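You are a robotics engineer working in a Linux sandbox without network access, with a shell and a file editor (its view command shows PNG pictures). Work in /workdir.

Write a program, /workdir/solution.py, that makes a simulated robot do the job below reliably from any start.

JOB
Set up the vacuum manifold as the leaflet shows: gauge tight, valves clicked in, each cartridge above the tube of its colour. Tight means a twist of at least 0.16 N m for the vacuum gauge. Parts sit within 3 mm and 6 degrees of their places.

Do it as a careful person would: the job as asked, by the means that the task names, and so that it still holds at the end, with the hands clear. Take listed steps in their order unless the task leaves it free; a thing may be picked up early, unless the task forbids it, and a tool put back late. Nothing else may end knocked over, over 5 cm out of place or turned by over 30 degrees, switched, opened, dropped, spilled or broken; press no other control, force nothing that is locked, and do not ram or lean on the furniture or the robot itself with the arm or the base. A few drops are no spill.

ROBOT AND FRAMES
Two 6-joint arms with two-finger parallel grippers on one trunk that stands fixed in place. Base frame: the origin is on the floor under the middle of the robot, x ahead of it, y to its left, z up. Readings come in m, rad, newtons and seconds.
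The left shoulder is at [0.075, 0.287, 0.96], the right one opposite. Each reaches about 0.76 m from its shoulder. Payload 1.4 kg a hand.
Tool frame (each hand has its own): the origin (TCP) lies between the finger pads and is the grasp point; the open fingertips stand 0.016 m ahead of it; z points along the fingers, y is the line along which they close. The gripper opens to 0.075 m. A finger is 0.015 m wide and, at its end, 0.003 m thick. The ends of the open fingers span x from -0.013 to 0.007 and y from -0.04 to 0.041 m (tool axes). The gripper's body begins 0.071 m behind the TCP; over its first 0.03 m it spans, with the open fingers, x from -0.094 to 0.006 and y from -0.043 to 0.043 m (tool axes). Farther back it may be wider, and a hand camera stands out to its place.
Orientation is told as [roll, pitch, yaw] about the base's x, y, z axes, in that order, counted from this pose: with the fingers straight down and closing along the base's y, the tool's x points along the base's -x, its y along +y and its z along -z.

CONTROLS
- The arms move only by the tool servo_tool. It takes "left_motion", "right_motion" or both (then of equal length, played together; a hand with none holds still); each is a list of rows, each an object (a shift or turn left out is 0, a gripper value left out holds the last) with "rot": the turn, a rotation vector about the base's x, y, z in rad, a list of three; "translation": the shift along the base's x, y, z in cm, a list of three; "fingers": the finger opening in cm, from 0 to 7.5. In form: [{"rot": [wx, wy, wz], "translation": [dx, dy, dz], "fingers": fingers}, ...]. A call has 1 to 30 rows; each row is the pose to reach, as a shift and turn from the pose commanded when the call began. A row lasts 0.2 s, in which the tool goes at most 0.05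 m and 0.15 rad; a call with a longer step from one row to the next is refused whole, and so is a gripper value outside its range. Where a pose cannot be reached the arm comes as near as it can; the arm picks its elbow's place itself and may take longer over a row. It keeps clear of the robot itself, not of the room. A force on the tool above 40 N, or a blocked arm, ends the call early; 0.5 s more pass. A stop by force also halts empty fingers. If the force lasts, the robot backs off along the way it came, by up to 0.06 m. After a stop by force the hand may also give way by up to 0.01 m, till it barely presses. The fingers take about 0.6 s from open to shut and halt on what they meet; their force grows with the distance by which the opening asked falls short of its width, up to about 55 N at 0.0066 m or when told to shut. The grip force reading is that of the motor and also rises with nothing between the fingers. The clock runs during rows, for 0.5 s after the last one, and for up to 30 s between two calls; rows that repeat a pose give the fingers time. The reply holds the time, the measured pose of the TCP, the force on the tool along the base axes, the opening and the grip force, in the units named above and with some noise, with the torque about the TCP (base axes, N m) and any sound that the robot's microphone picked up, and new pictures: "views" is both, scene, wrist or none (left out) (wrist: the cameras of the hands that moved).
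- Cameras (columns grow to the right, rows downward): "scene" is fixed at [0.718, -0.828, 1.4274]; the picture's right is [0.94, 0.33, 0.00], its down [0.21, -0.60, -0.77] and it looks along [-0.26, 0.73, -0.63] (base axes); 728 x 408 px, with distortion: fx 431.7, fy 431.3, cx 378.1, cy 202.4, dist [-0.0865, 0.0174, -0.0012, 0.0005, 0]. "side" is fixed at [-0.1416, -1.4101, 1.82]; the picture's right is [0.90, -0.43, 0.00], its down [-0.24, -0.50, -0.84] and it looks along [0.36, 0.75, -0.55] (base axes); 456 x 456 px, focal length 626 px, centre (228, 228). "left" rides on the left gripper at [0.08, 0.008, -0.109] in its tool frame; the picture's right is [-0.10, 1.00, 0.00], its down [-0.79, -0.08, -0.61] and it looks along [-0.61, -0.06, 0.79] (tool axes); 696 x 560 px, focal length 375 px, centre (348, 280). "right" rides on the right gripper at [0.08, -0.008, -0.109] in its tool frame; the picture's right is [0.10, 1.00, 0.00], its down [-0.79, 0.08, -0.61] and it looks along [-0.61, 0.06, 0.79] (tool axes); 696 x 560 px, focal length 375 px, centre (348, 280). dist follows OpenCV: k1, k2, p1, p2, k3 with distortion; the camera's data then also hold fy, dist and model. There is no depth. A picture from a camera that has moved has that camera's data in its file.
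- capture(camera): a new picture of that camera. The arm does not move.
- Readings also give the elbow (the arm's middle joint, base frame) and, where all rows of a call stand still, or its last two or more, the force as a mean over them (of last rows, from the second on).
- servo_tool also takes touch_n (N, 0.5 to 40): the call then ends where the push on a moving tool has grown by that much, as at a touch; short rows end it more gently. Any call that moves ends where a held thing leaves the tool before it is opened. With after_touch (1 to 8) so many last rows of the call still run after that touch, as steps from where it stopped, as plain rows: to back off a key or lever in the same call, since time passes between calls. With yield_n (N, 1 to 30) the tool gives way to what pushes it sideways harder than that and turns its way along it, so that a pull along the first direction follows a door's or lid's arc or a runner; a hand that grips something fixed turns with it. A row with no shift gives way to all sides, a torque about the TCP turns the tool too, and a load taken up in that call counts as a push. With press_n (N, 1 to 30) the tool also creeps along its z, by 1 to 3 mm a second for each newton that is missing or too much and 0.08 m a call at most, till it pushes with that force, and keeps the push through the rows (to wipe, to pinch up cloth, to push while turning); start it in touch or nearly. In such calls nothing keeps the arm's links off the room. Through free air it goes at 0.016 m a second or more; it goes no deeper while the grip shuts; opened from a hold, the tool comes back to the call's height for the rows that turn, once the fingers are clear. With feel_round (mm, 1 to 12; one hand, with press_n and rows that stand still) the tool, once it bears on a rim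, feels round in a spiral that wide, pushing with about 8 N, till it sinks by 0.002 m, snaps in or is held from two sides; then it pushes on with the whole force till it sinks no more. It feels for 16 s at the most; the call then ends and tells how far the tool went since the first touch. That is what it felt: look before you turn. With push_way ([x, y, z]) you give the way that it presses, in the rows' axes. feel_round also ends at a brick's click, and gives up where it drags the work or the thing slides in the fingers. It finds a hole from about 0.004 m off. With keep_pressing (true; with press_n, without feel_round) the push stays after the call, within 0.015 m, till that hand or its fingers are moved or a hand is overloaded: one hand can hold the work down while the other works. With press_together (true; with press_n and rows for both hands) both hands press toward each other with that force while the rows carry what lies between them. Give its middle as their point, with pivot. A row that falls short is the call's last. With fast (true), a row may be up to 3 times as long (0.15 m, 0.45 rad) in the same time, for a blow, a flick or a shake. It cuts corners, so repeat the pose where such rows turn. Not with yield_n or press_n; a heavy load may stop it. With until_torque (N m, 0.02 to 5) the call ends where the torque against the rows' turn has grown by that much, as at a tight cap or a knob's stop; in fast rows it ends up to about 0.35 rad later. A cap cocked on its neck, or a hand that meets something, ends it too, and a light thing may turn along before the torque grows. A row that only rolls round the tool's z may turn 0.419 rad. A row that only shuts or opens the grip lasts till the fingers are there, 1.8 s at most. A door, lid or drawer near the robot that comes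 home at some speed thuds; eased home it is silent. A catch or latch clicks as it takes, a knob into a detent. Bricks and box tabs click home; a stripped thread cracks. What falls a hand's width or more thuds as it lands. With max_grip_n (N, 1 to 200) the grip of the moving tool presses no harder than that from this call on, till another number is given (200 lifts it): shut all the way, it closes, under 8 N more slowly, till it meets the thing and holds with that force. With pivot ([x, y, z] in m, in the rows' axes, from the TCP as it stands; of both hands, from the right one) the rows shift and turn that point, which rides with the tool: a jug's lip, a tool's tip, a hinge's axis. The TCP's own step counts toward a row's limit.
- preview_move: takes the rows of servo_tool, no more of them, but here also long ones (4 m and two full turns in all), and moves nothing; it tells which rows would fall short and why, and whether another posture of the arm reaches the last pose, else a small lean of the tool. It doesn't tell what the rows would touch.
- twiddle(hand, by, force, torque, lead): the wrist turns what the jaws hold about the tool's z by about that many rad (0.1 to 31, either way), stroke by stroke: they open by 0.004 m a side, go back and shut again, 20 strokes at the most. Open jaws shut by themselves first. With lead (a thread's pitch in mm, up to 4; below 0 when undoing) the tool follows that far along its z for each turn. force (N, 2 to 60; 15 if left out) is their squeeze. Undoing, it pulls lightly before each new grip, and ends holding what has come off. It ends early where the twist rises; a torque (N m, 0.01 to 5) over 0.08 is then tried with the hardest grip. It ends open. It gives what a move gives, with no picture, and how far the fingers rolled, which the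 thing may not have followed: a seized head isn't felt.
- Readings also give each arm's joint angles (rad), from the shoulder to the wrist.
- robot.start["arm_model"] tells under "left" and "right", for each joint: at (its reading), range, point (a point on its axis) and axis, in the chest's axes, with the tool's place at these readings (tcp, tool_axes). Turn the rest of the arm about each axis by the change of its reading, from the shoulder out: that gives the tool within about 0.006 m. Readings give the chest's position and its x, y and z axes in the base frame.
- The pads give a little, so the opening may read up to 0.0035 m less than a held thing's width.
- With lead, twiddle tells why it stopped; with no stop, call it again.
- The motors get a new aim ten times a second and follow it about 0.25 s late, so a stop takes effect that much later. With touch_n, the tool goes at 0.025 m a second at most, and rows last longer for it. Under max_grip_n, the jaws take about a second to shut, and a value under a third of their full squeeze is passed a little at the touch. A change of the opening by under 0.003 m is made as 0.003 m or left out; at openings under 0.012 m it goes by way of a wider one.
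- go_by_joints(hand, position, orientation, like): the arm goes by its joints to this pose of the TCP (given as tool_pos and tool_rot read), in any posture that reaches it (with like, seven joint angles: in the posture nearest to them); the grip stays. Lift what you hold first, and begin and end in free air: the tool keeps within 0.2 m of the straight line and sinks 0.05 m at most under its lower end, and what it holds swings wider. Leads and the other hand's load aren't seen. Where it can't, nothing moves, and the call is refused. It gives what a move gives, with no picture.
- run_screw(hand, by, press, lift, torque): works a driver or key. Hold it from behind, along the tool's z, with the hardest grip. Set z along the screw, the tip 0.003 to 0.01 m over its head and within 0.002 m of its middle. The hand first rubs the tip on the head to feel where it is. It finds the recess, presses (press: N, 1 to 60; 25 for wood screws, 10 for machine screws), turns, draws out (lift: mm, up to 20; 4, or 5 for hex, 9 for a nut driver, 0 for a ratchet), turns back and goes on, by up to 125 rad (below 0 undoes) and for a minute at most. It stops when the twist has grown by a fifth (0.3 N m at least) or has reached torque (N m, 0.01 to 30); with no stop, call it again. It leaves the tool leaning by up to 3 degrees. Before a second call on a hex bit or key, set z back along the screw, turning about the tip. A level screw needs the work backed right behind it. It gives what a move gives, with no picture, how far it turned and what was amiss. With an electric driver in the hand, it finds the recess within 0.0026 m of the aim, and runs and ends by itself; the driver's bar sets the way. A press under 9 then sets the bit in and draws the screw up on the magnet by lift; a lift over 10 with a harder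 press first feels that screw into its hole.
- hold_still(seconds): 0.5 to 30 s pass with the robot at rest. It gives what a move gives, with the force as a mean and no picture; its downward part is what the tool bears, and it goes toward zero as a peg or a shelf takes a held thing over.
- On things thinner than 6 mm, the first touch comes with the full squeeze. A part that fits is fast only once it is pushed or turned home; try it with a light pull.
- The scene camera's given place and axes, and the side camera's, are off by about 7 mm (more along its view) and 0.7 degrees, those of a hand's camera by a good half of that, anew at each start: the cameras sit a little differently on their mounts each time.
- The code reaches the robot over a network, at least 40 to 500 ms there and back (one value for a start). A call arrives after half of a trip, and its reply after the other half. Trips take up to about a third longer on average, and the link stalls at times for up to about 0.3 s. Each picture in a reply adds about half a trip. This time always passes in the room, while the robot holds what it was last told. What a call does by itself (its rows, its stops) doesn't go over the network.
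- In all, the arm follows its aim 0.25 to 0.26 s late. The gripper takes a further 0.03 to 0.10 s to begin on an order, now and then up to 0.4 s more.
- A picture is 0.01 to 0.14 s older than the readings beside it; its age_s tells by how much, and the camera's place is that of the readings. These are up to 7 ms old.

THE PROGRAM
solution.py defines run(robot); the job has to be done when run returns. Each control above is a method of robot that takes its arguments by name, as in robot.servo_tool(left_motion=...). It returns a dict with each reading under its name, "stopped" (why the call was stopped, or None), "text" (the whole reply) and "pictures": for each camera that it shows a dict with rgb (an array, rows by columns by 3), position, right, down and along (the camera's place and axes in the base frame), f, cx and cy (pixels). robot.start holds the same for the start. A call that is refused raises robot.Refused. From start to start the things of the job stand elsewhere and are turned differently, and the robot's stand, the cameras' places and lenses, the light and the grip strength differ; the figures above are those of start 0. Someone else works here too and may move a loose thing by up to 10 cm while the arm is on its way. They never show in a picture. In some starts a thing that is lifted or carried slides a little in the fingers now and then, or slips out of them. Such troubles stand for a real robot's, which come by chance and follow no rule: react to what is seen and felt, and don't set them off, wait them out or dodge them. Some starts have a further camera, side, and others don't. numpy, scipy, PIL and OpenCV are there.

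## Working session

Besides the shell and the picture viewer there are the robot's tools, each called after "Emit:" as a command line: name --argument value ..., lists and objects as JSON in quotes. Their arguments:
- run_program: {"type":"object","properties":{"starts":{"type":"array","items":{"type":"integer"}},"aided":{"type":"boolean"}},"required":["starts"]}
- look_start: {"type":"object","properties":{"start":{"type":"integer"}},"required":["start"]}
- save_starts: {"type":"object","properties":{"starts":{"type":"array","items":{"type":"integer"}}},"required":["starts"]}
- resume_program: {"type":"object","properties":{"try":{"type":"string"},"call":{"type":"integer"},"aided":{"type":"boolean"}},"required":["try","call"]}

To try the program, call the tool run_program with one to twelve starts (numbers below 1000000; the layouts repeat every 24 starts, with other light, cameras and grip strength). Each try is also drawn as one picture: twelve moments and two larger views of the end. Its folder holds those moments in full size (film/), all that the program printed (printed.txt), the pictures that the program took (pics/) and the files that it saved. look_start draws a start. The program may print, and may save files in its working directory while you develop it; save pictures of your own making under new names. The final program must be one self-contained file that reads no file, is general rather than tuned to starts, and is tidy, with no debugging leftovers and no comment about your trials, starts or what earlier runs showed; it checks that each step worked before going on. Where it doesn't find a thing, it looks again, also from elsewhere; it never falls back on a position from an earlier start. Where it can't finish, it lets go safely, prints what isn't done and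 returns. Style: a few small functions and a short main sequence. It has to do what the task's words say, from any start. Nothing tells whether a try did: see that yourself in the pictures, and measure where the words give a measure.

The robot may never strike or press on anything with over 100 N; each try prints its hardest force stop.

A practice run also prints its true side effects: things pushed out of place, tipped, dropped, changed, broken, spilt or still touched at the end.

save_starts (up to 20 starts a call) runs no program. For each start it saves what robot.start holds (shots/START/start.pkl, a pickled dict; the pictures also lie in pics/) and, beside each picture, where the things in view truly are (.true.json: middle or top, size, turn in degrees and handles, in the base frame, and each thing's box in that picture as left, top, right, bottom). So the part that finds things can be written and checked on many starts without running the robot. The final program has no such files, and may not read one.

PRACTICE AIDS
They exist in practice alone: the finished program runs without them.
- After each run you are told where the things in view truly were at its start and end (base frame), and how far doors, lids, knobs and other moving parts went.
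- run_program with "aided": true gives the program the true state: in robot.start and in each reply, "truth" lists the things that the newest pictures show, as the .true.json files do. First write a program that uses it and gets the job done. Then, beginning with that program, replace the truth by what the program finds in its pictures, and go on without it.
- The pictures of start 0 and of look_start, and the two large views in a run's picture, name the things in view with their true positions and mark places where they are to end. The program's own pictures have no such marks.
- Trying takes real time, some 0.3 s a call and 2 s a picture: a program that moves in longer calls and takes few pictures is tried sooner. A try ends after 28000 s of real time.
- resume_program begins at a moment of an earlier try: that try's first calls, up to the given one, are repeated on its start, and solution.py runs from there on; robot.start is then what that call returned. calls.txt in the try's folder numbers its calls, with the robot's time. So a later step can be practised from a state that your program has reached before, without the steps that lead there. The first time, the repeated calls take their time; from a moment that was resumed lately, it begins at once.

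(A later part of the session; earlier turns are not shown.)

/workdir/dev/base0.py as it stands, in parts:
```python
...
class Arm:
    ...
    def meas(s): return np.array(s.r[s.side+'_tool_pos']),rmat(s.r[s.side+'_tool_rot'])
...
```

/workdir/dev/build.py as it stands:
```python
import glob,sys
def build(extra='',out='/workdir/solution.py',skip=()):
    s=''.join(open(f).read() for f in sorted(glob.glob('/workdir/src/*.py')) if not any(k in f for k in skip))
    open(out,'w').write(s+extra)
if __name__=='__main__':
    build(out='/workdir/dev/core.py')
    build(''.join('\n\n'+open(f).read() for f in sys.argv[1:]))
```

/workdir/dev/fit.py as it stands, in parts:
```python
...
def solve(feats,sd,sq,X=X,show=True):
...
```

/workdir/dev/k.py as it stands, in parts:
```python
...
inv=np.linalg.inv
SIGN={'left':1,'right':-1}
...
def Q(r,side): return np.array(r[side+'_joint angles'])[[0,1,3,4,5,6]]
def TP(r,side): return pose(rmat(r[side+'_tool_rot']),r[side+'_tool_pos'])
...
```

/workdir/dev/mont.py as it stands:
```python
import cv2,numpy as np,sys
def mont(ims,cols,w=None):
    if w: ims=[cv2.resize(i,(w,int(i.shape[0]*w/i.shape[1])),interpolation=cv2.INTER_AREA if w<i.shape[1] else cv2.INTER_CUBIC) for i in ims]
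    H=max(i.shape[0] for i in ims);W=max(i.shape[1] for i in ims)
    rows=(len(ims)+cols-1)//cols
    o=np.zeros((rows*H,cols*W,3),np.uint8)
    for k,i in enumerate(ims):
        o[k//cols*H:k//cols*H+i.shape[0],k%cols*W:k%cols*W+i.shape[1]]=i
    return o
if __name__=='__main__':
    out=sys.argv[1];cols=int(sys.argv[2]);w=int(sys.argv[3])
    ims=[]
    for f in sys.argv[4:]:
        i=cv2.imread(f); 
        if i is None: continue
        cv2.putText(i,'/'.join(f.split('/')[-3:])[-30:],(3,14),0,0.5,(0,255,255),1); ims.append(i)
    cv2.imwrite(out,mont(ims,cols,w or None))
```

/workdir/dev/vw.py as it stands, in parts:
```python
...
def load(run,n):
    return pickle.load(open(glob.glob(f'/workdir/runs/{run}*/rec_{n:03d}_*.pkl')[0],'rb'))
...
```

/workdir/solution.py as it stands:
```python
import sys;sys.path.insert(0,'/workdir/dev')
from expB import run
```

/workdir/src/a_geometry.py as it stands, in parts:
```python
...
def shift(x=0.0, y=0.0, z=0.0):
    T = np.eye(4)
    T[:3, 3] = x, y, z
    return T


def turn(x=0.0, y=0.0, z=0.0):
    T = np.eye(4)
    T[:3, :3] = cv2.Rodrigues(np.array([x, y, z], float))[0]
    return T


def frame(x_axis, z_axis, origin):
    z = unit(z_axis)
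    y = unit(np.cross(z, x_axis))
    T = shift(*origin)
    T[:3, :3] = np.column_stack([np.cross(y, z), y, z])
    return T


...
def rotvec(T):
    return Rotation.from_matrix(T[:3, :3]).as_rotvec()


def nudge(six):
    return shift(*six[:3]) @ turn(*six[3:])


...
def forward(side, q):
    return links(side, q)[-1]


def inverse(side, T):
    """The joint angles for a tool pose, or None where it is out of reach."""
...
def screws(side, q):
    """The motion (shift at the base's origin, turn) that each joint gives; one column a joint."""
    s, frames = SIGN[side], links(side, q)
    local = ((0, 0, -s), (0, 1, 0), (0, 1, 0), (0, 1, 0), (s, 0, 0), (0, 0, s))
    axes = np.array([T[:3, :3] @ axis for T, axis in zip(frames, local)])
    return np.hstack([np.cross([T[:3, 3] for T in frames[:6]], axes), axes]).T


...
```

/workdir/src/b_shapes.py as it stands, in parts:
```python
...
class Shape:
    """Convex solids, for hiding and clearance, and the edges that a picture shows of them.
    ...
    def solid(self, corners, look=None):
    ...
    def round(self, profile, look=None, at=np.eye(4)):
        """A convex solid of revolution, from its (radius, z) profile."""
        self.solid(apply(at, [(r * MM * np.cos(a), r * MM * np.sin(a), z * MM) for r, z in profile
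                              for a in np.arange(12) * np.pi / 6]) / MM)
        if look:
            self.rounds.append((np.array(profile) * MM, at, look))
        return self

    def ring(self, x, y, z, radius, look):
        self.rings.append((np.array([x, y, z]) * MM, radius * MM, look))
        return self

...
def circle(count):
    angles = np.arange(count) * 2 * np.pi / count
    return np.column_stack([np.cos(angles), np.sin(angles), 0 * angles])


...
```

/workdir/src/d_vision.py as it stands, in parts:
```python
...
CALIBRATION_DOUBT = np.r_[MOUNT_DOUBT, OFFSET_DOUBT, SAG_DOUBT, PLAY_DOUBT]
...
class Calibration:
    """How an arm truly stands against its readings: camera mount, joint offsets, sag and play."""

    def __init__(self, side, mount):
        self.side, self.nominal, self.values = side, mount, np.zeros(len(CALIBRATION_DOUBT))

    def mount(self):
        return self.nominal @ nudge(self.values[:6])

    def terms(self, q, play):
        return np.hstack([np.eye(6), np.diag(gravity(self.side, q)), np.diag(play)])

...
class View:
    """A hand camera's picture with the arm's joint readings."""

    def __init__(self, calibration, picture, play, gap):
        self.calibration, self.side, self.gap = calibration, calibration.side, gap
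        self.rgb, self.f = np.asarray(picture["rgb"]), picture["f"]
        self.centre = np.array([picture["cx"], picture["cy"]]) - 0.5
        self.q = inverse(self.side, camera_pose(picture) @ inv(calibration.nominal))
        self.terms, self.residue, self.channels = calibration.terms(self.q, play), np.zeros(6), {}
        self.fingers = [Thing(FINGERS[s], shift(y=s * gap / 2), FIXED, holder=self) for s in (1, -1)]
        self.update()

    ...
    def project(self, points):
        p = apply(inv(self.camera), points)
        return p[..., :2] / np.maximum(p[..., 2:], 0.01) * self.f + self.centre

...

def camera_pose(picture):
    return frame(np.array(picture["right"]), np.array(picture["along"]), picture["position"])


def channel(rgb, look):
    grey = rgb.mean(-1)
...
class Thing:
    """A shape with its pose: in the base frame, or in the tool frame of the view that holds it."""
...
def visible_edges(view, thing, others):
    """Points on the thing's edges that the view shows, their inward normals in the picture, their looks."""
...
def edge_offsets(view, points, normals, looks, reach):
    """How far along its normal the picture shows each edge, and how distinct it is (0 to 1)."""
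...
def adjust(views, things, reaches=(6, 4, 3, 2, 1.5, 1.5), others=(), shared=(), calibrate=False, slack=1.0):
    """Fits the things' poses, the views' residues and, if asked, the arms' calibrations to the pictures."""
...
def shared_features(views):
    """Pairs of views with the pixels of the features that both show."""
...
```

View /workdir/v/a.png

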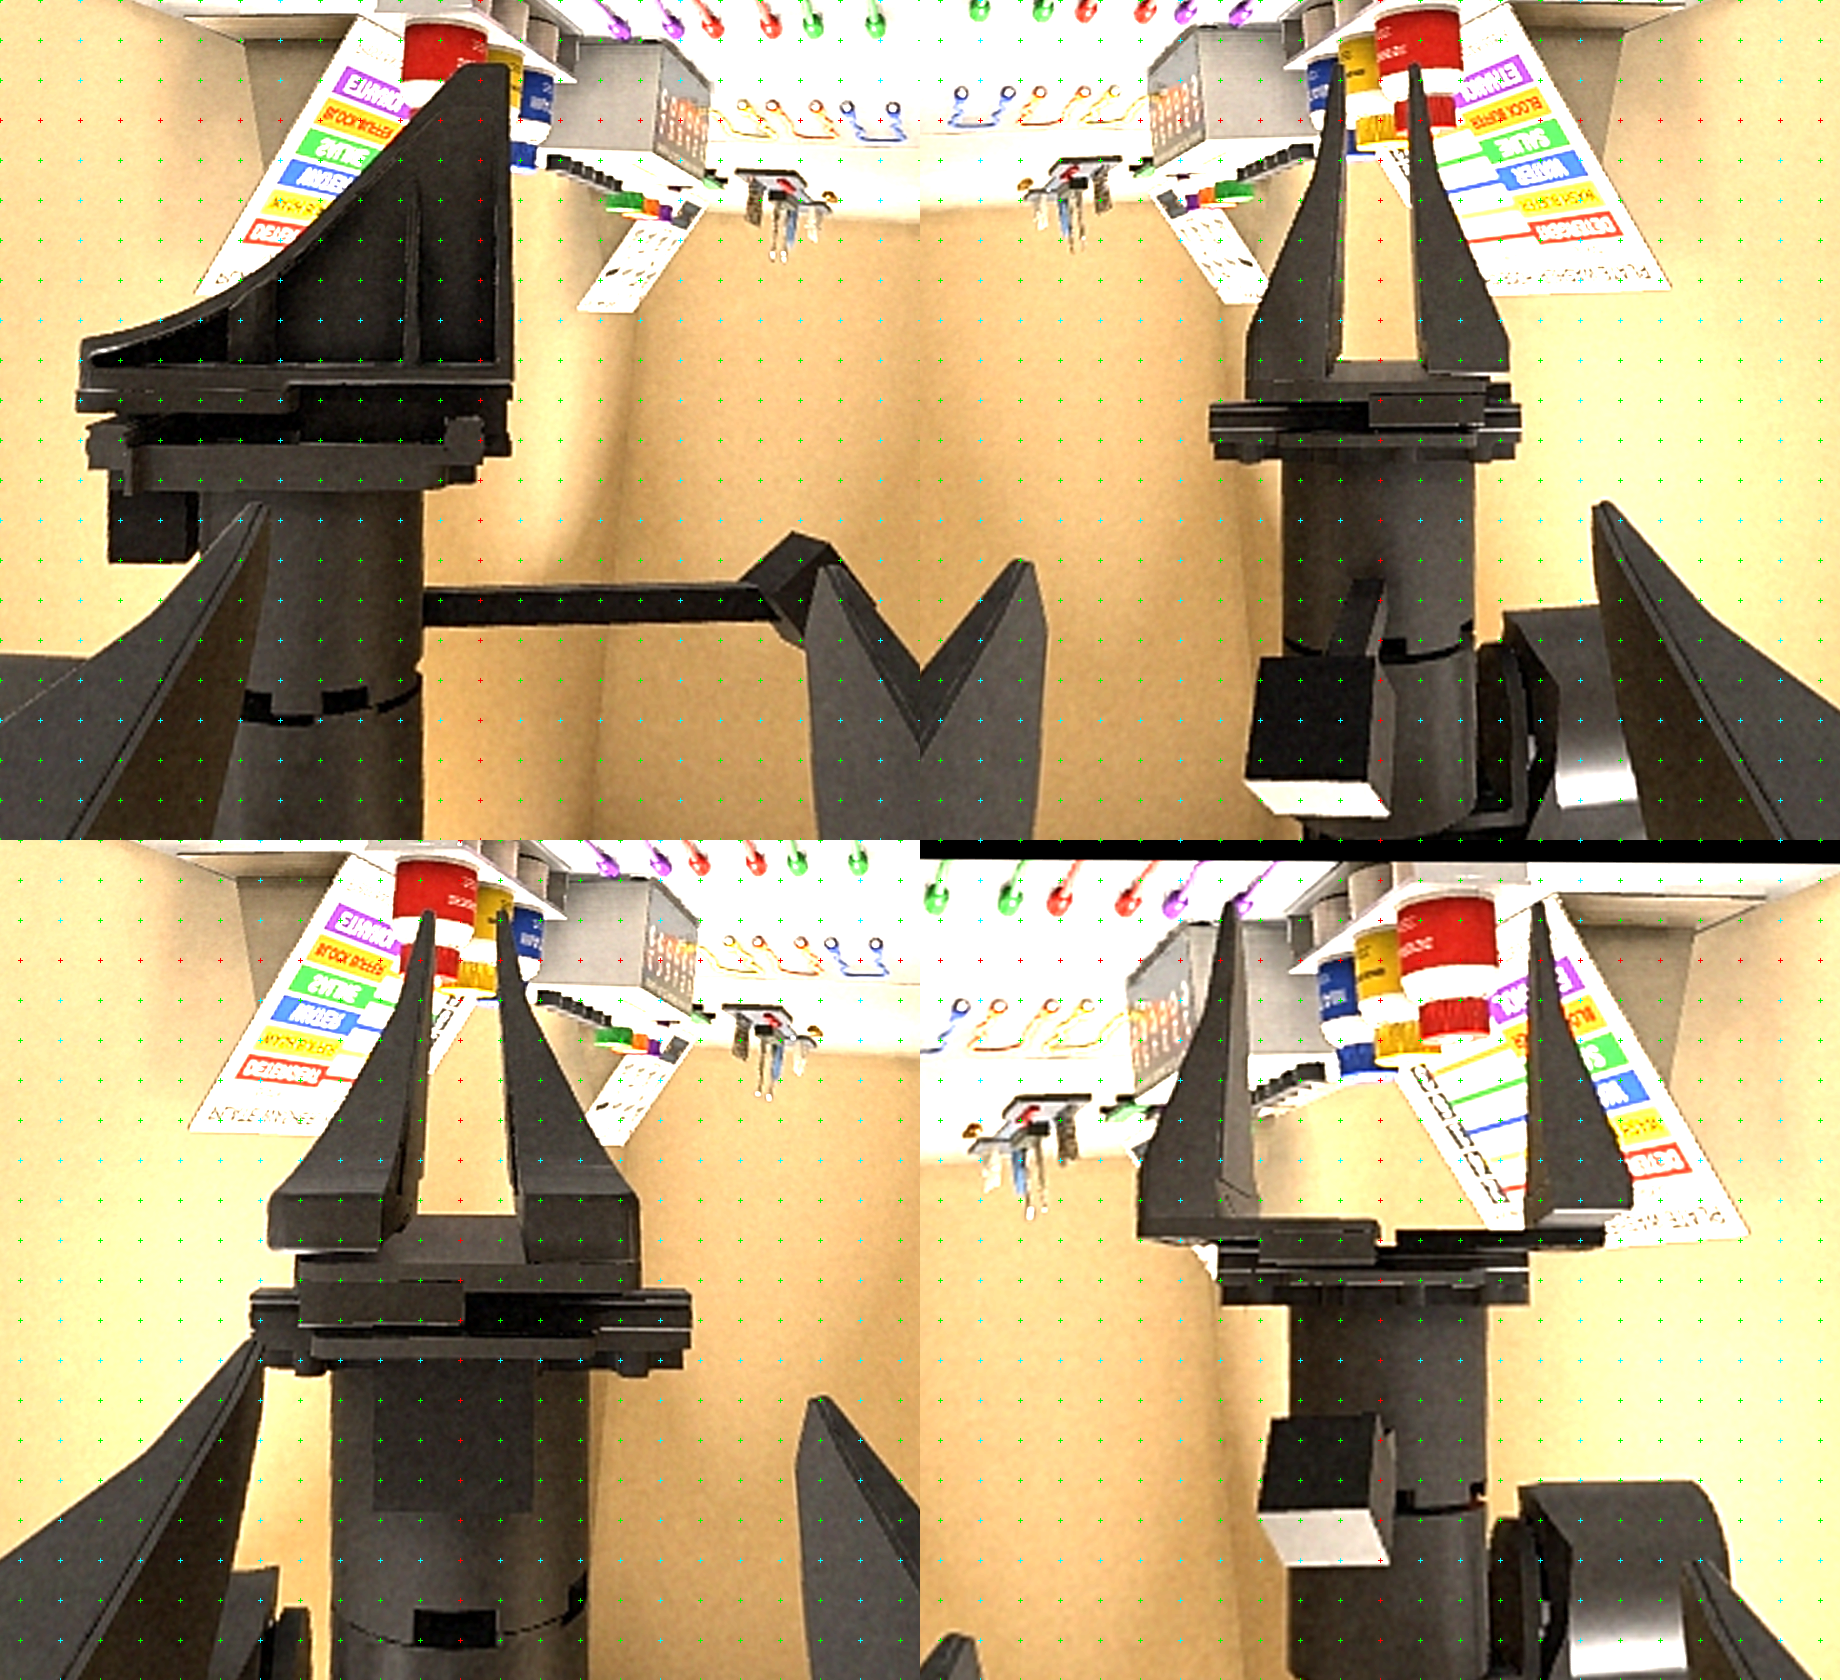

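```bash
cd /workdir; cat > src/c_parts.py <<'E'


def finger(s):
    pad = [(x, s * y, z) for x, y, z in ((6, 0, 16), (6, 2.2, 16), (-4, 0, 16), (-4, 2.2, 16), (6.5, 0.6, -15),
                                         (6.5, 7.5, -15), (-28, 0.6, -15), (-28, 7.5, -15))]
    middle = [(x, s * y, z) for x, y, z in ((6.5, 0.6, -15), (6.5, 7.5, -15), (-28, 0.6, -15), (-28, 7.5, -15),
                                            (7, 2, -42), (7, 21, -42), (-56, 2, -42), (-56, 21, -42))]
    root = [(x, s * y, z) for x, y, z in ((7, 2, -42), (7, 21, -42), (-56, 2, -42), (-56, 21, -42), (7, 2, -56), (7, 25, -56),
                                          (-94, 2, -54), (-94, 25, -54), (7, 2, -71), (7, 25, -71), (-94, 2, -71), (-94, 25, -71))]
    return Shape().solid(pad, "dark").solid(middle).solid(root)


FINGERS = {s: finger(s) for s in (1, -1)}
PALM = Shape().box((-94, 7), (-43, 43), (-92, -62))
MOUNTS = {side: frame(np.array([-0.0975 * s, 0.9952, 0]), np.array([-0.6087, -0.0597 * s, 0.7912]), (0.0801, 0.0079 * s, z))
          for side, s, z in (("left", 1, -0.1083), ("right", -1, -0.1093))}
E
cat > dev/util.py <<'E'
import sys,glob,pickle;sys.path.insert(0,'/workdir/dev')
from core import *
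from mont import mont
np.set_printoptions(precision=4,suppress=True,linewidth=170)
COL={'any':(255,0,255),'dark':(0,255,255),'light':(0,0,255)}
def overlay(view,things,box=None,s=2,gain=1.3,others=(),pad=15):
    E=[visible_edges(view,t,list(things)+list(others)) for t in things]
    P=np.vstack([view.project(e[0]) for e in E]);L=np.concatenate([e[2] for e in E])
    if box is None:
        if not len(P):return np.zeros((10,10,3),np.uint8)
        a=np.maximum(P.min(0)-pad,0).astype(int);b=(P.max(0)+pad).astype(int);box=(*a,*b)
    x0,y0,x1,y1=box
    im=view.rgb[y0:y1,x0:x1,::-1]
    if s>50: s=s/max(im.shape[:2])
    o=cv2.convertScaleAbs(cv2.resize(im,None,fx=s,fy=s,interpolation=cv2.INTER_CUBIC),alpha=gain)
    for p,l in zip(P,L):cv2.circle(o,tuple((((p-[x0,y0]+.5)*s-.5)*16).astype(int).tolist()),16,COL.get(l,(0,255,0)),-1,cv2.LINE_AA,4)
    return o
def save(ims,cols,name='a'): cv2.imwrite(f'/workdir/v/{name}.png',mont(ims,cols))
def recs(run): return [pickle.load(open(f,'rb')) for f in sorted(glob.glob(f'/workdir/runs/{run}*/rec_*.pkl'))]
def fit_shape(make,P,free,pairs,reach=3,iters=3):
    """pairs: (view,thing) ; make(P)->Shape"""
    for it in range(iters):
        sh=make(P);meas=[]
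        for v,t in pairs:
            t.shape=sh;p,n,l=visible_edges(v,t,())
            if len(p)<3:meas.append(None);continue
            o,s=edge_offsets(v,p,n,l,reach);k=s>0.3
            meas.append(((v.project(p)+n*o[:,None])[k],n[k],v.project(p)[k],s[k]))
        def res(P):
            sh=make(P);out=[]
            for (v,t),m in zip(pairs,meas):
                if m is None:continue
                t.shape=sh;p,n,l=visible_edges(v,t,());u=v.project(p)
                if not len(u):out.append(np.zeros(len(m[0])));continue
                d=m[2][:,None]-u[None];c=np.abs((d*n[None]).sum(2))*4+norm(d,axis=2)+30*(1-m[1]@n.T);j=c.argmin(1)
                out.append(np.where(c.min(1)<6,((m[0]-u[j])*n[j]).sum(1),np.nan))
            return np.concatenate(out)
        r=res(P);J=np.array([(res({**P,k:P[k]+0.1})-r)/0.1 for k in free]).T;J[~(np.abs(J)<8)]=0;r=np.nan_to_num(r,nan=9);d=np.zeros(len(free))
        for _ in range(5):
            w=1/(1+((r+J@d)/(0.25*reach))**2)**1.5;H=(J.T*w)@J+np.eye(len(free))*.5;d=-np.linalg.solve(H,(J.T*w)@r)
        for k,x in zip(free,d):P[k]+=x
    for v,t in pairs:t.shape=make(P)
    print({k:round(float(P[k]),2) for k in free},'med',np.median(np.abs(r)).round(2),len(r))
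E
cat > dev/shapes0.py <<'E'
from util import *
PR=dict(L=120.5,W=38,T=4,B=6,p0=90,p1=98,pw=16,ph=92,s1=52,s0=48,hr=9,bx=80,bw=16,bz=12,cr=8.5,pitch=30)
def rack(P):
    s=Shape().box((-P['L'],P['L']),(-P['W'],P['W']),(0,P['T']),'light',P['B'])
    for g in(1,-1):s.box((g*P['p0'],g*P['p1']),(-P['pw'],P['pw']),(P['T'],P['ph']),'any')
    s.box((-P['p0'],P['p0']),(-P['pw'],P['pw']),(P['s0'],P['s1']),'any')
    s.box((-P['bx'],P['bx']),(-P['bw'],P['bw']),(P['T'],P['bz']),'any')
    for k in range(-2,3):s.ring(k*P['pitch'],0,P['s1'],P['hr'],'any').ring(k*P['pitch'],0,P['bz'],P['cr'],'any')
    return s
PC=dict(L=135,W=52.5,z0=13,z1=25,rx=80,rw=13,rz=43,hr=2.8,sx=110,hz=36,hx=8.5,sr=4.5,sz=51,pitch=30)
def cover(P):
    s=Shape().box((-P['L'],P['L']),(-P['W'],P['W']),(P['z0'],P['z1']),'light')
    s.box((-P['rx'],P['rx']),(-P['rw'],P['rw']),(P['z1'],P['rz']),'any')
    for k in range(-2,3):s.ring(k*P['pitch'],0,P['rz'],P['hr'],'dark')
    s.round([(P['hx'],P['z1']),(P['hx'],P['hz'])],'yellow',shift(P['sx']*MM)).round([(P['sr'],P['hz']),(P['sr'],P['sz'])],'yellow',shift(P['sx']*MM))
    return s
PS=dict(L=105,W=75,T=15,hy=52,hr=2.7,pitch=40)
def stand(P):
    s=Shape().box((-P['L'],P['L']),(-P['W'],P['W']),(0,P['T']),'dark',2)
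    for k in range(-2,3):
        for g in(1,-1):s.ring(k*P['pitch'],g*P['hy'],P['T'],P['hr'],'dark')
    return s
PT=dict(fx=115,fy=32,fr=8.5,fz=1,nx0=130,nx1=141,nx2=158,nz=35,nr=11,nr2=4,L=130,W=47,H=100)
def tank(P,walls=False):
    s=Shape()
    for a in(1,-1):
        for b in(1,-1):s.ring(a*P['fx'],b*P['fy'],P['fz'],P['fr'],'dark')
    at=shift(z=P['nz']*MM)@turn(y=np.pi/2)
    s.round([(P['nr'],P['nx0']),(P['nr'],P['nx1'])],'red',at).round([(P['nr2'],P['nx1']),(P['nr2'],P['nx2'])],'red',at)
    if walls:
        b=Shape().box((-P['L'],P['L']),(-P['W'],P['W']),(P['fz'],P['H']),'any');s.lines+=[(a,c,np.array([[0,0,1.],[0,0,1.]]),l) for a,c,f,l in b.lines]
    return s
PU=dict(r=7.5,R=8.2,H=78,lip=2)
def tube(P,c): return Shape().round([(2,0),(5.5,2.5),(P['r'],7),(P['r'],P['H']-P['lip'])],c).round([(P['R'],P['H']-P['lip']),(P['R'],P['H'])],c)
PK=dict(tr=2.2,t=10,r0=5,c=14,r=7.5,b1=29,H=73,R=10,f=1.5)
def cart(P,c):
    s=Shape().round([(1,0),(P['tr'],1.5),(P['tr'],P['t'])],c).round([(P['r0'],P['t']),(P['r'],P['c'])],c).round([(P['r'],P['c']),(P['r'],P['b1'])],'light')
    return s.round([(P['r'],P['b1']),(P['r'],P['H']-P['f'])],c).round([(P['R'],P['H']-P['f']),(P['R'],P['H'])],c)
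PV=dict(tr=2.2,t=8,r=6.8,H=31)
def valve(P): return Shape().round([(1,0),(P['tr'],1.5),(P['tr'],P['t'])],'dark').round([(P['r'],P['t']),(P['r'],P['H'])],'dark')
PG=dict(nr=9,nz=12,R=18,H=30,dr=16)
def gauge(P): return Shape().round([(P['nr'],0),(P['nr'],P['nz'])],'yellow').round([(P['R'],P['nz']),(P['R'],P['H'])],'dark').ring(0,0,P['H'],P['dr'],'light')
def on(x,y,deg,z=0): return shift(x,y,TABLE+z)@turn(z=np.radians(deg))
E
cat > dev/geo1.py <<'E'
from shapes0 import *
import k as kk
cal={s:Calibration(s,MOUNTS[s]) for s in SIGN}
D=recs('005');V=[]
for d in D:
    s=d['side'];q=kk.Q(d,s);qc=inverse(s,d['cmd'])
    V.append(View(cal[s],d['pic'],np.clip((qc-q)/0.002,-1,1),0.075))
print(np.mean([v.q-kk.Q(d,d['side']) for v,d in zip(V,D)],0),np.std([v.q-kk.Q(d,d['side']) for v,d in zip(V,D)],0))
import time;t=time.time()
sh=shared_features(V);print(len(sh),time.time()-t)
adjust(V,[],(40,20,10,5,3,2,1.5,1.5),shared=sh,calibrate=True);print(time.time()-t)
for c in cal.values():print(c.values.reshape(4,6)*1000)
print(np.std([v.residue for v in V],0))
for v in V:v.channels={}
pickle.dump((cal,V,sh),open('/tmp/geo1.pkl','wb'))
E
python3 dev/build.py; cd dev; python3 geo1.py
```

```text
[-0.0004  0.0006 -0.0015  0.0013 -0.0004 -0.0003] [0.0009 0.0019 0.0033 0.0019 0.0008 0.0009]
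1489 35.82200813293457
56.10131812095642
[[  2.8597   4.6224  -9.6422  -1.5344  -0.5762   2.8391]
 [-19.8471  14.3913  -2.24   -41.185    0.3864  46.6779]
 [  0.       0.7086  -0.1008   1.3151   5.7018   1.2444]
 [ -2.6173  -0.4104  -0.2288  -0.1028  -0.7833  -0.4971]]
[[  1.0146   2.4034   4.1894   0.5634  -1.8451   6.1834]
 [ 15.3621  12.4023  -1.4484 -84.7288   0.1667 -30.2076]
 [  0.       0.7197  -0.2004  -0.2092  11.3373   1.1537]
 [ -2.169   -0.2169  -0.0741  -1.037   -0.2614  -0.2262]]
[0.0009 0.0005 0.0005 0.0006 0.0005 0.0005]
```

```bash
cd /workdir/dev; python3 - <<'E'
from util import *
import k as kk
for run in('005','006'):
  for s in SIGN:
    D=[d for d in recs(run) if d['side']==s]
    for name,f in(('q',lambda d:forward(s,kk.Q(d,s))),('tp',lambda d:kk.TP(d,s))):
        L=[inv(f(d)@MOUNTS[s])@camera_pose(d['pic']) for d in D]
        x=np.array([np.r_[MOUNTS[s][:3,:3]@l[:3,3],rotvec(l)] for l in L])*1000
        print(run,s,name,x.mean(0).round(2),x.std(0).round(2))
    x=np.array([np.r_[(inv(kk.TP(d,s))@forward(s,kk.Q(d,s)))[:3,3]] for d in D])*1000;print(x.mean(0),x.std(0))
E
```

```text
005 left q [-0.19  0.04 -0.1   0.01  0.05 -0.  ] [0.31 0.42 0.28 0.71 0.94 0.98]
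005 left tp [-0.2   0.04 -0.07  0.12  0.23 -0.16] [0.33 0.35 0.19 0.72 0.81 0.8 ]
[0.0062 0.0279 0.0368] [0.2582 0.3067 0.2805]
005 right q [ 0.17 -0.02 -0.07 -0.43  0.43  0.38] [0.28 0.3  0.25 0.77 0.75 1.05]
005 right tp [ 0.17 -0.06 -0.09 -0.54  0.34  0.11] [0.26 0.23 0.16 0.89 0.78 0.63]
[-0.0108 -0.0503 -0.0323] [0.298  0.3279 0.2474]
006 left q [ 0.73  0.48 -0.43  0.3   0.69 -0.74] [0.25 0.18 0.09 0.7  0.68 0.49]
006 left tp [ 0.68  0.58 -0.44  0.35  0.25 -0.92] [0.09 0.11 0.08 0.57 0.56 0.19]
[-0.045   0.0313 -0.0049] [0.3583 0.2459 0.0854]
006 right q [ 0.03 -0.25  0.   -0.01 -0.15  0.42] [0.33 0.22 0.24 0.81 1.17 0.89]
006 right tp [ 0.08 -0.15  0.01 -0.28  0.06 -0.05] [0.29 0.16 0.14 0.88 0.51 0.8 ]
[ 0.0287  0.1294 -0.017 ] [0.2381 0.2658 0.2475]
```

```bash
cd /workdir; python3 - <<'E'
import re
p='src/d_vision.py';s=open(p).read()
s=s.replace('''    def __init__(self, side, mount):
        self.side, self.nominal, self.values = side, mount, np.zeros(len(CALIBRATION_DOUBT))

    def mount(self):
        return self.nominal @ nudge(self.values[:6])''','''    def __init__(self, side):
        self.side, self.values = side, np.zeros(len(CALIBRATION_DOUBT))

    def mount(self):
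        return MOUNTS[self.side] @ nudge(self.values[:6])''')
s=s.replace('''    def __init__(self, calibration, picture, play, gap):''','''    def __init__(self, calibration, picture, q, play, gap):''')
s=s.replace('''        self.q = inverse(self.side, camera_pose(picture) @ inv(calibration.nominal))
        self.terms, self.residue, self.channels = calibration.terms(self.q, play), np.zeros(6), {}''','''        self.q, self.terms, self.residue, self.channels = q, calibration.terms(q, play), np.zeros(6), {}''')
s=s.replace('''def camera_pose(picture):
    return frame(np.array(picture["right"]), np.array(picture["along"]), picture["position"])


''','')
open(p,'w').write(s)
p='src/c_parts.py';s=open(p).read()
s=s[:s.index('MOUNTS =')]+'''MOUNTS = {side: frame(np.array([-0.0975 * s, 0.9952, 0]), np.array([-0.6087, -0.0597 * s, 0.7912]), (0.08, 0.008 * s, -0.109))
          for side, s in SIGN.items()}
'''
open(p,'w').write(s)
p='src/a_geometry.py';s=open(p).read()
s+='''

def joint_readings(side, reply):
    """The joint angles of a reply, made finer by the tool's position."""
    q = np.delete(reply[side + "_joint angles"], 2)
    tip, S = forward(side, q)[:3, 3], screws(side, q)
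    return q + np.linalg.lstsq(S[:3] + np.cross(S[3:].T, tip).T, reply[side + "_tool_pos"] - tip, rcond=None)[0]
'''
open(p,'w').write(s)
E
python3 dev/build.py; cd dev; cat > geo1.py <<'E'
from shapes0 import *
cal={s:Calibration(s) for s in SIGN}
V=[]
for d in recs('005'):
    s=d['side'];q=joint_readings(s,d);qc=inverse(s,d['cmd'])
    V.append(View(cal[s],d['pic'],q,np.clip((qc-q)/0.002,-1,1),0.075))
sh=shared_features(V);sh=sorted(sh,key=lambda x:-len(x[2]))[:700]
adjust(V,[],(40,20,10,5,3,2,1.5,1.5),shared=sh,calibrate=True)
for c in cal.values():print(c.values.reshape(4,6)*1000)
print(np.std([v.residue for v in V],0))
for v in V:v.channels={}
pickle.dump((cal,V,sh),open('/tmp/geo1.pkl','wb'))
T=[Thing(rack(PR),on(.39,-.043,-83)),Thing(cover(PC),on(.453,.272,175)),Thing(stand(PS),on(.496,-.299,-90.3)),Thing(tank(PT,True),on(.5,.008,-90.3))]
save([overlay(V[n-1],T+V[n-1].fingers,(0,0,696,330),1.35) for n in(5,27,44,57,64,2,33,53)],2)
E
python3 geo1.py
```

```text
[[  2.748    4.0409  -9.1611  -2.1975  -0.5129   3.308 ]
 [-20.1152  15.4803  -2.2984 -42.0367   0.2797  47.1854]
 [  0.       0.5837  -0.1033   2.5862   6.8245   1.2995]
 [ -2.3774  -0.3222  -0.2345  -0.1389  -0.6337  -0.4894]]
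[[  1.0827   2.4022   3.8941  -0.3146  -1.5814   6.0931]
 [ 15.0534  11.3119  -1.8349 -83.9984   0.0868 -30.7681]
 [  0.       0.7337  -0.1421   1.4999  10.3691   1.8149]
 [ -2.1116   0.0548  -0.0151  -0.8039  -0.3932  -0.3507]]
[0.0008 0.0004 0.0004 0.0005 0.0005 0.0004]
```

View /workdir/v/a.png

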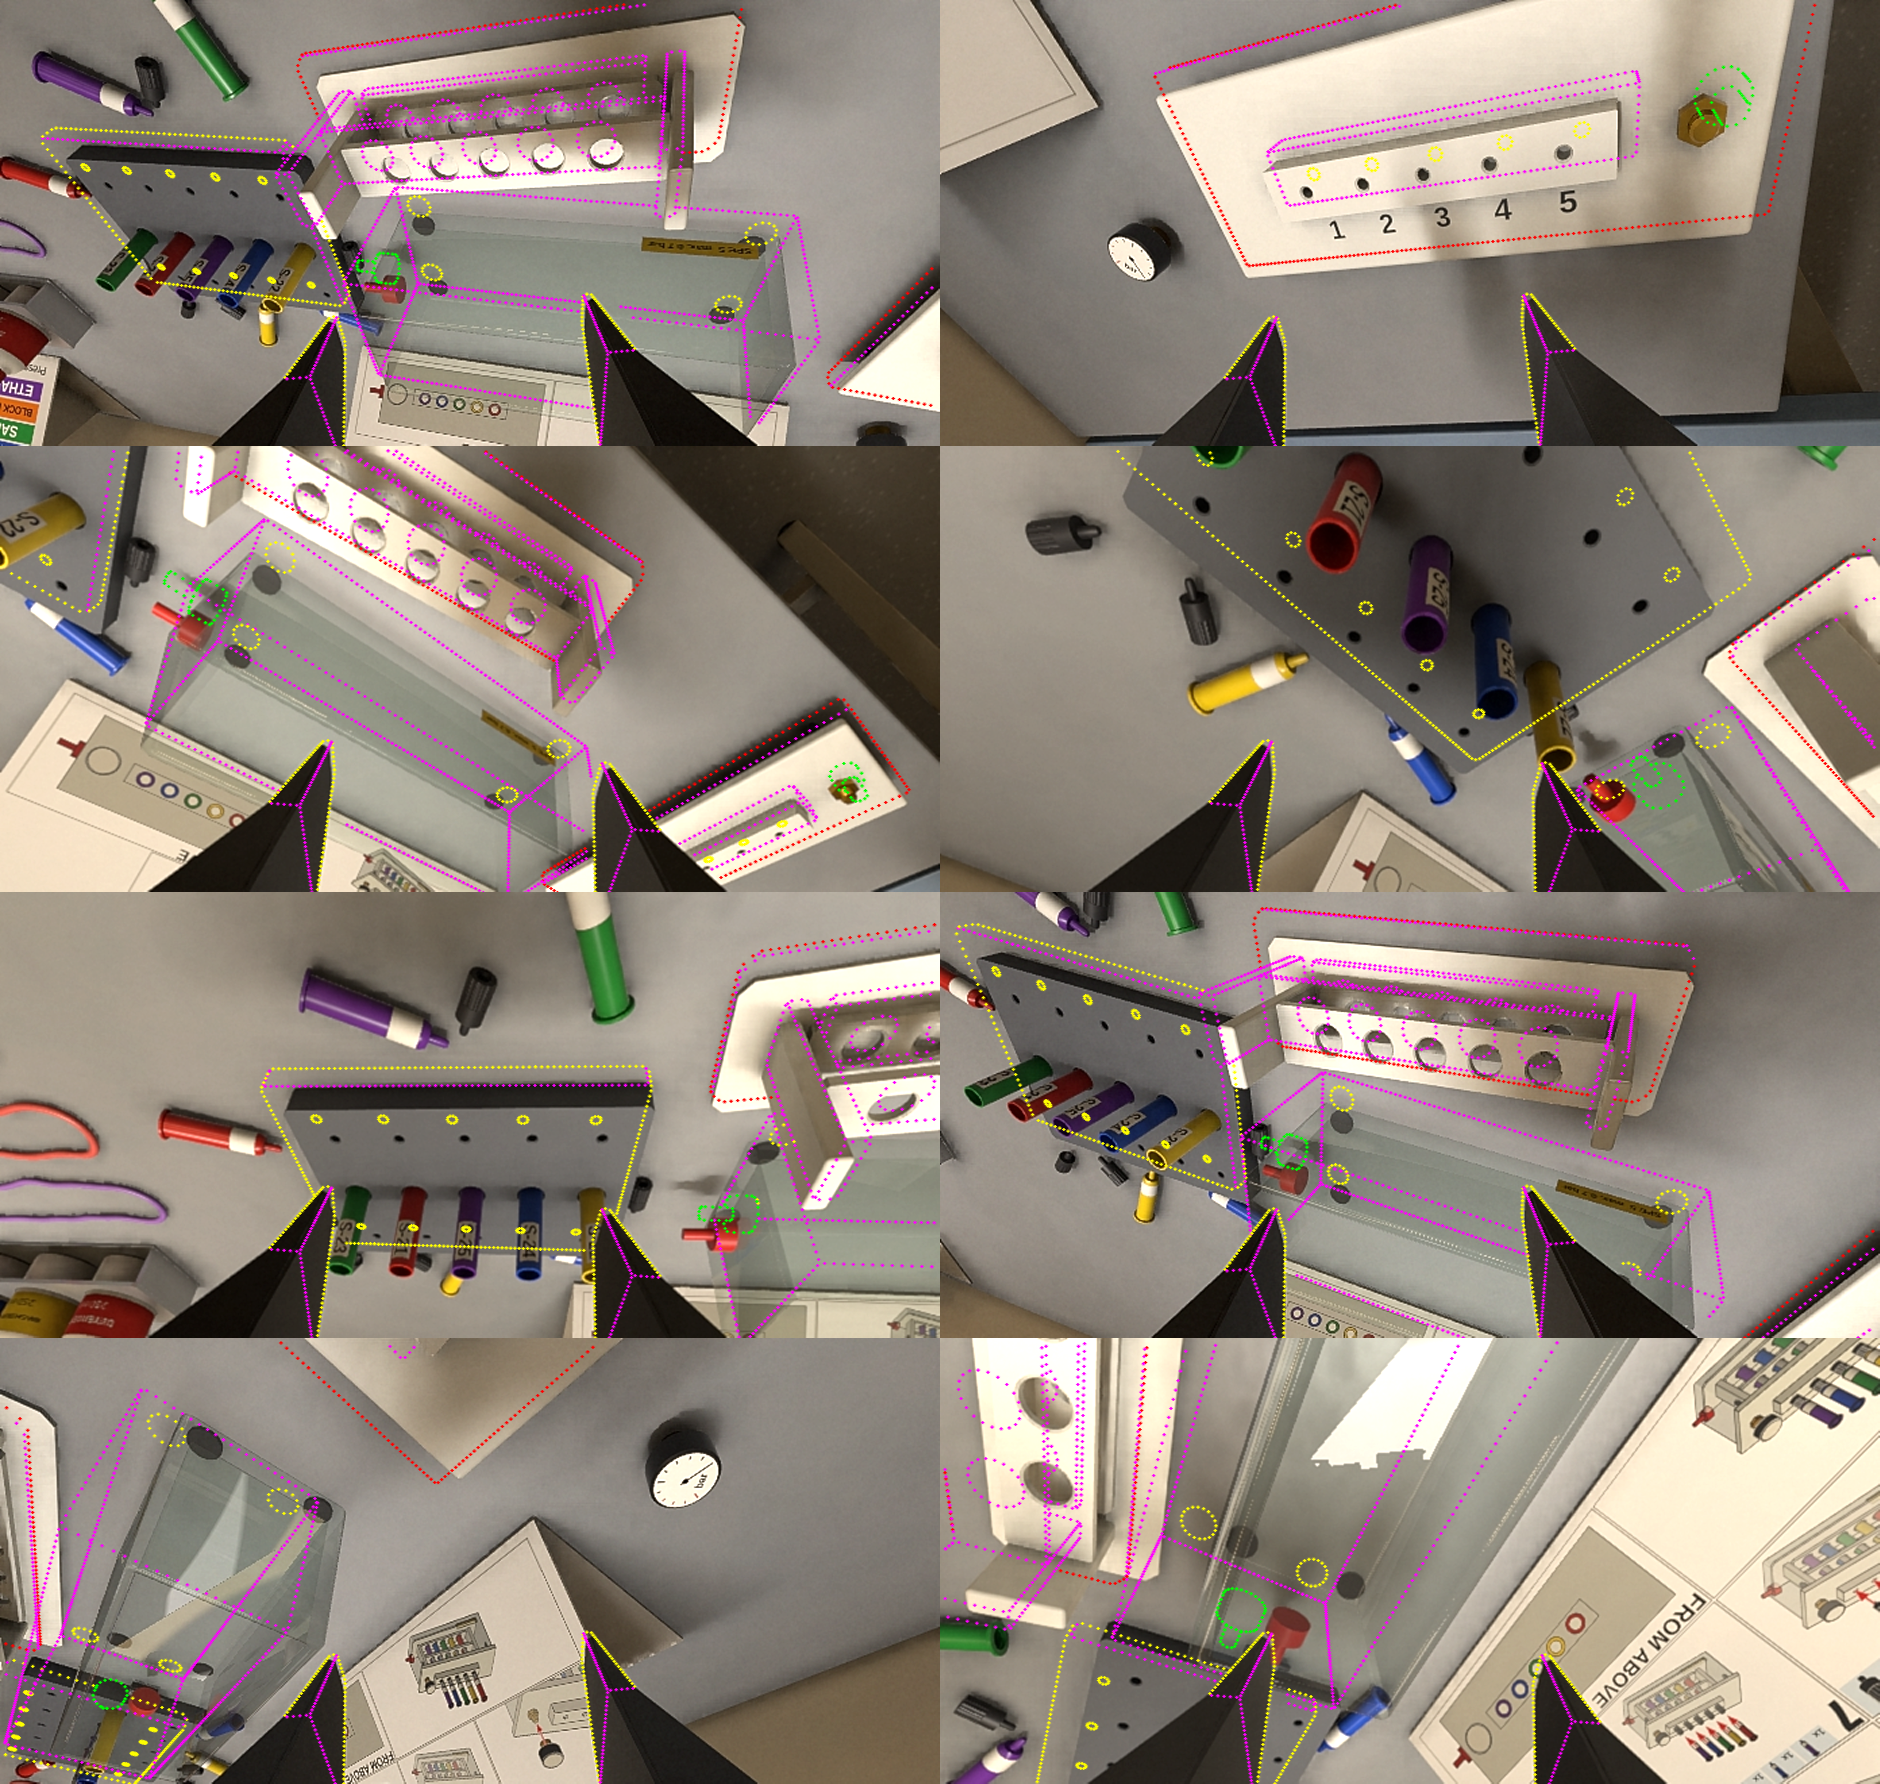

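```bash
cd /workdir; ls; wc -l src/*.py dev/*.py
```

```text
dev
pics
runs
shots
solution.py
src
start0
v
  140 src/a_geometry.py
   83 src/b_shapes.py
   16 src/c_parts.py
  255 src/d_vision.py
   42 dev/ba.py
   31 dev/base0.py
    7 dev/build.py
  494 dev/core.py
   33 dev/expA.py
   34 dev/expB.py
   68 dev/fit.py
   14 dev/geo1.py
   88 dev/k.py
   21 dev/kin0.py
   25 dev/meas.py
   17 dev/mont.py
   41 dev/sfm.py
   43 dev/shapes0.py
   43 dev/util.py
   12 dev/vw.py
 1507 total
```

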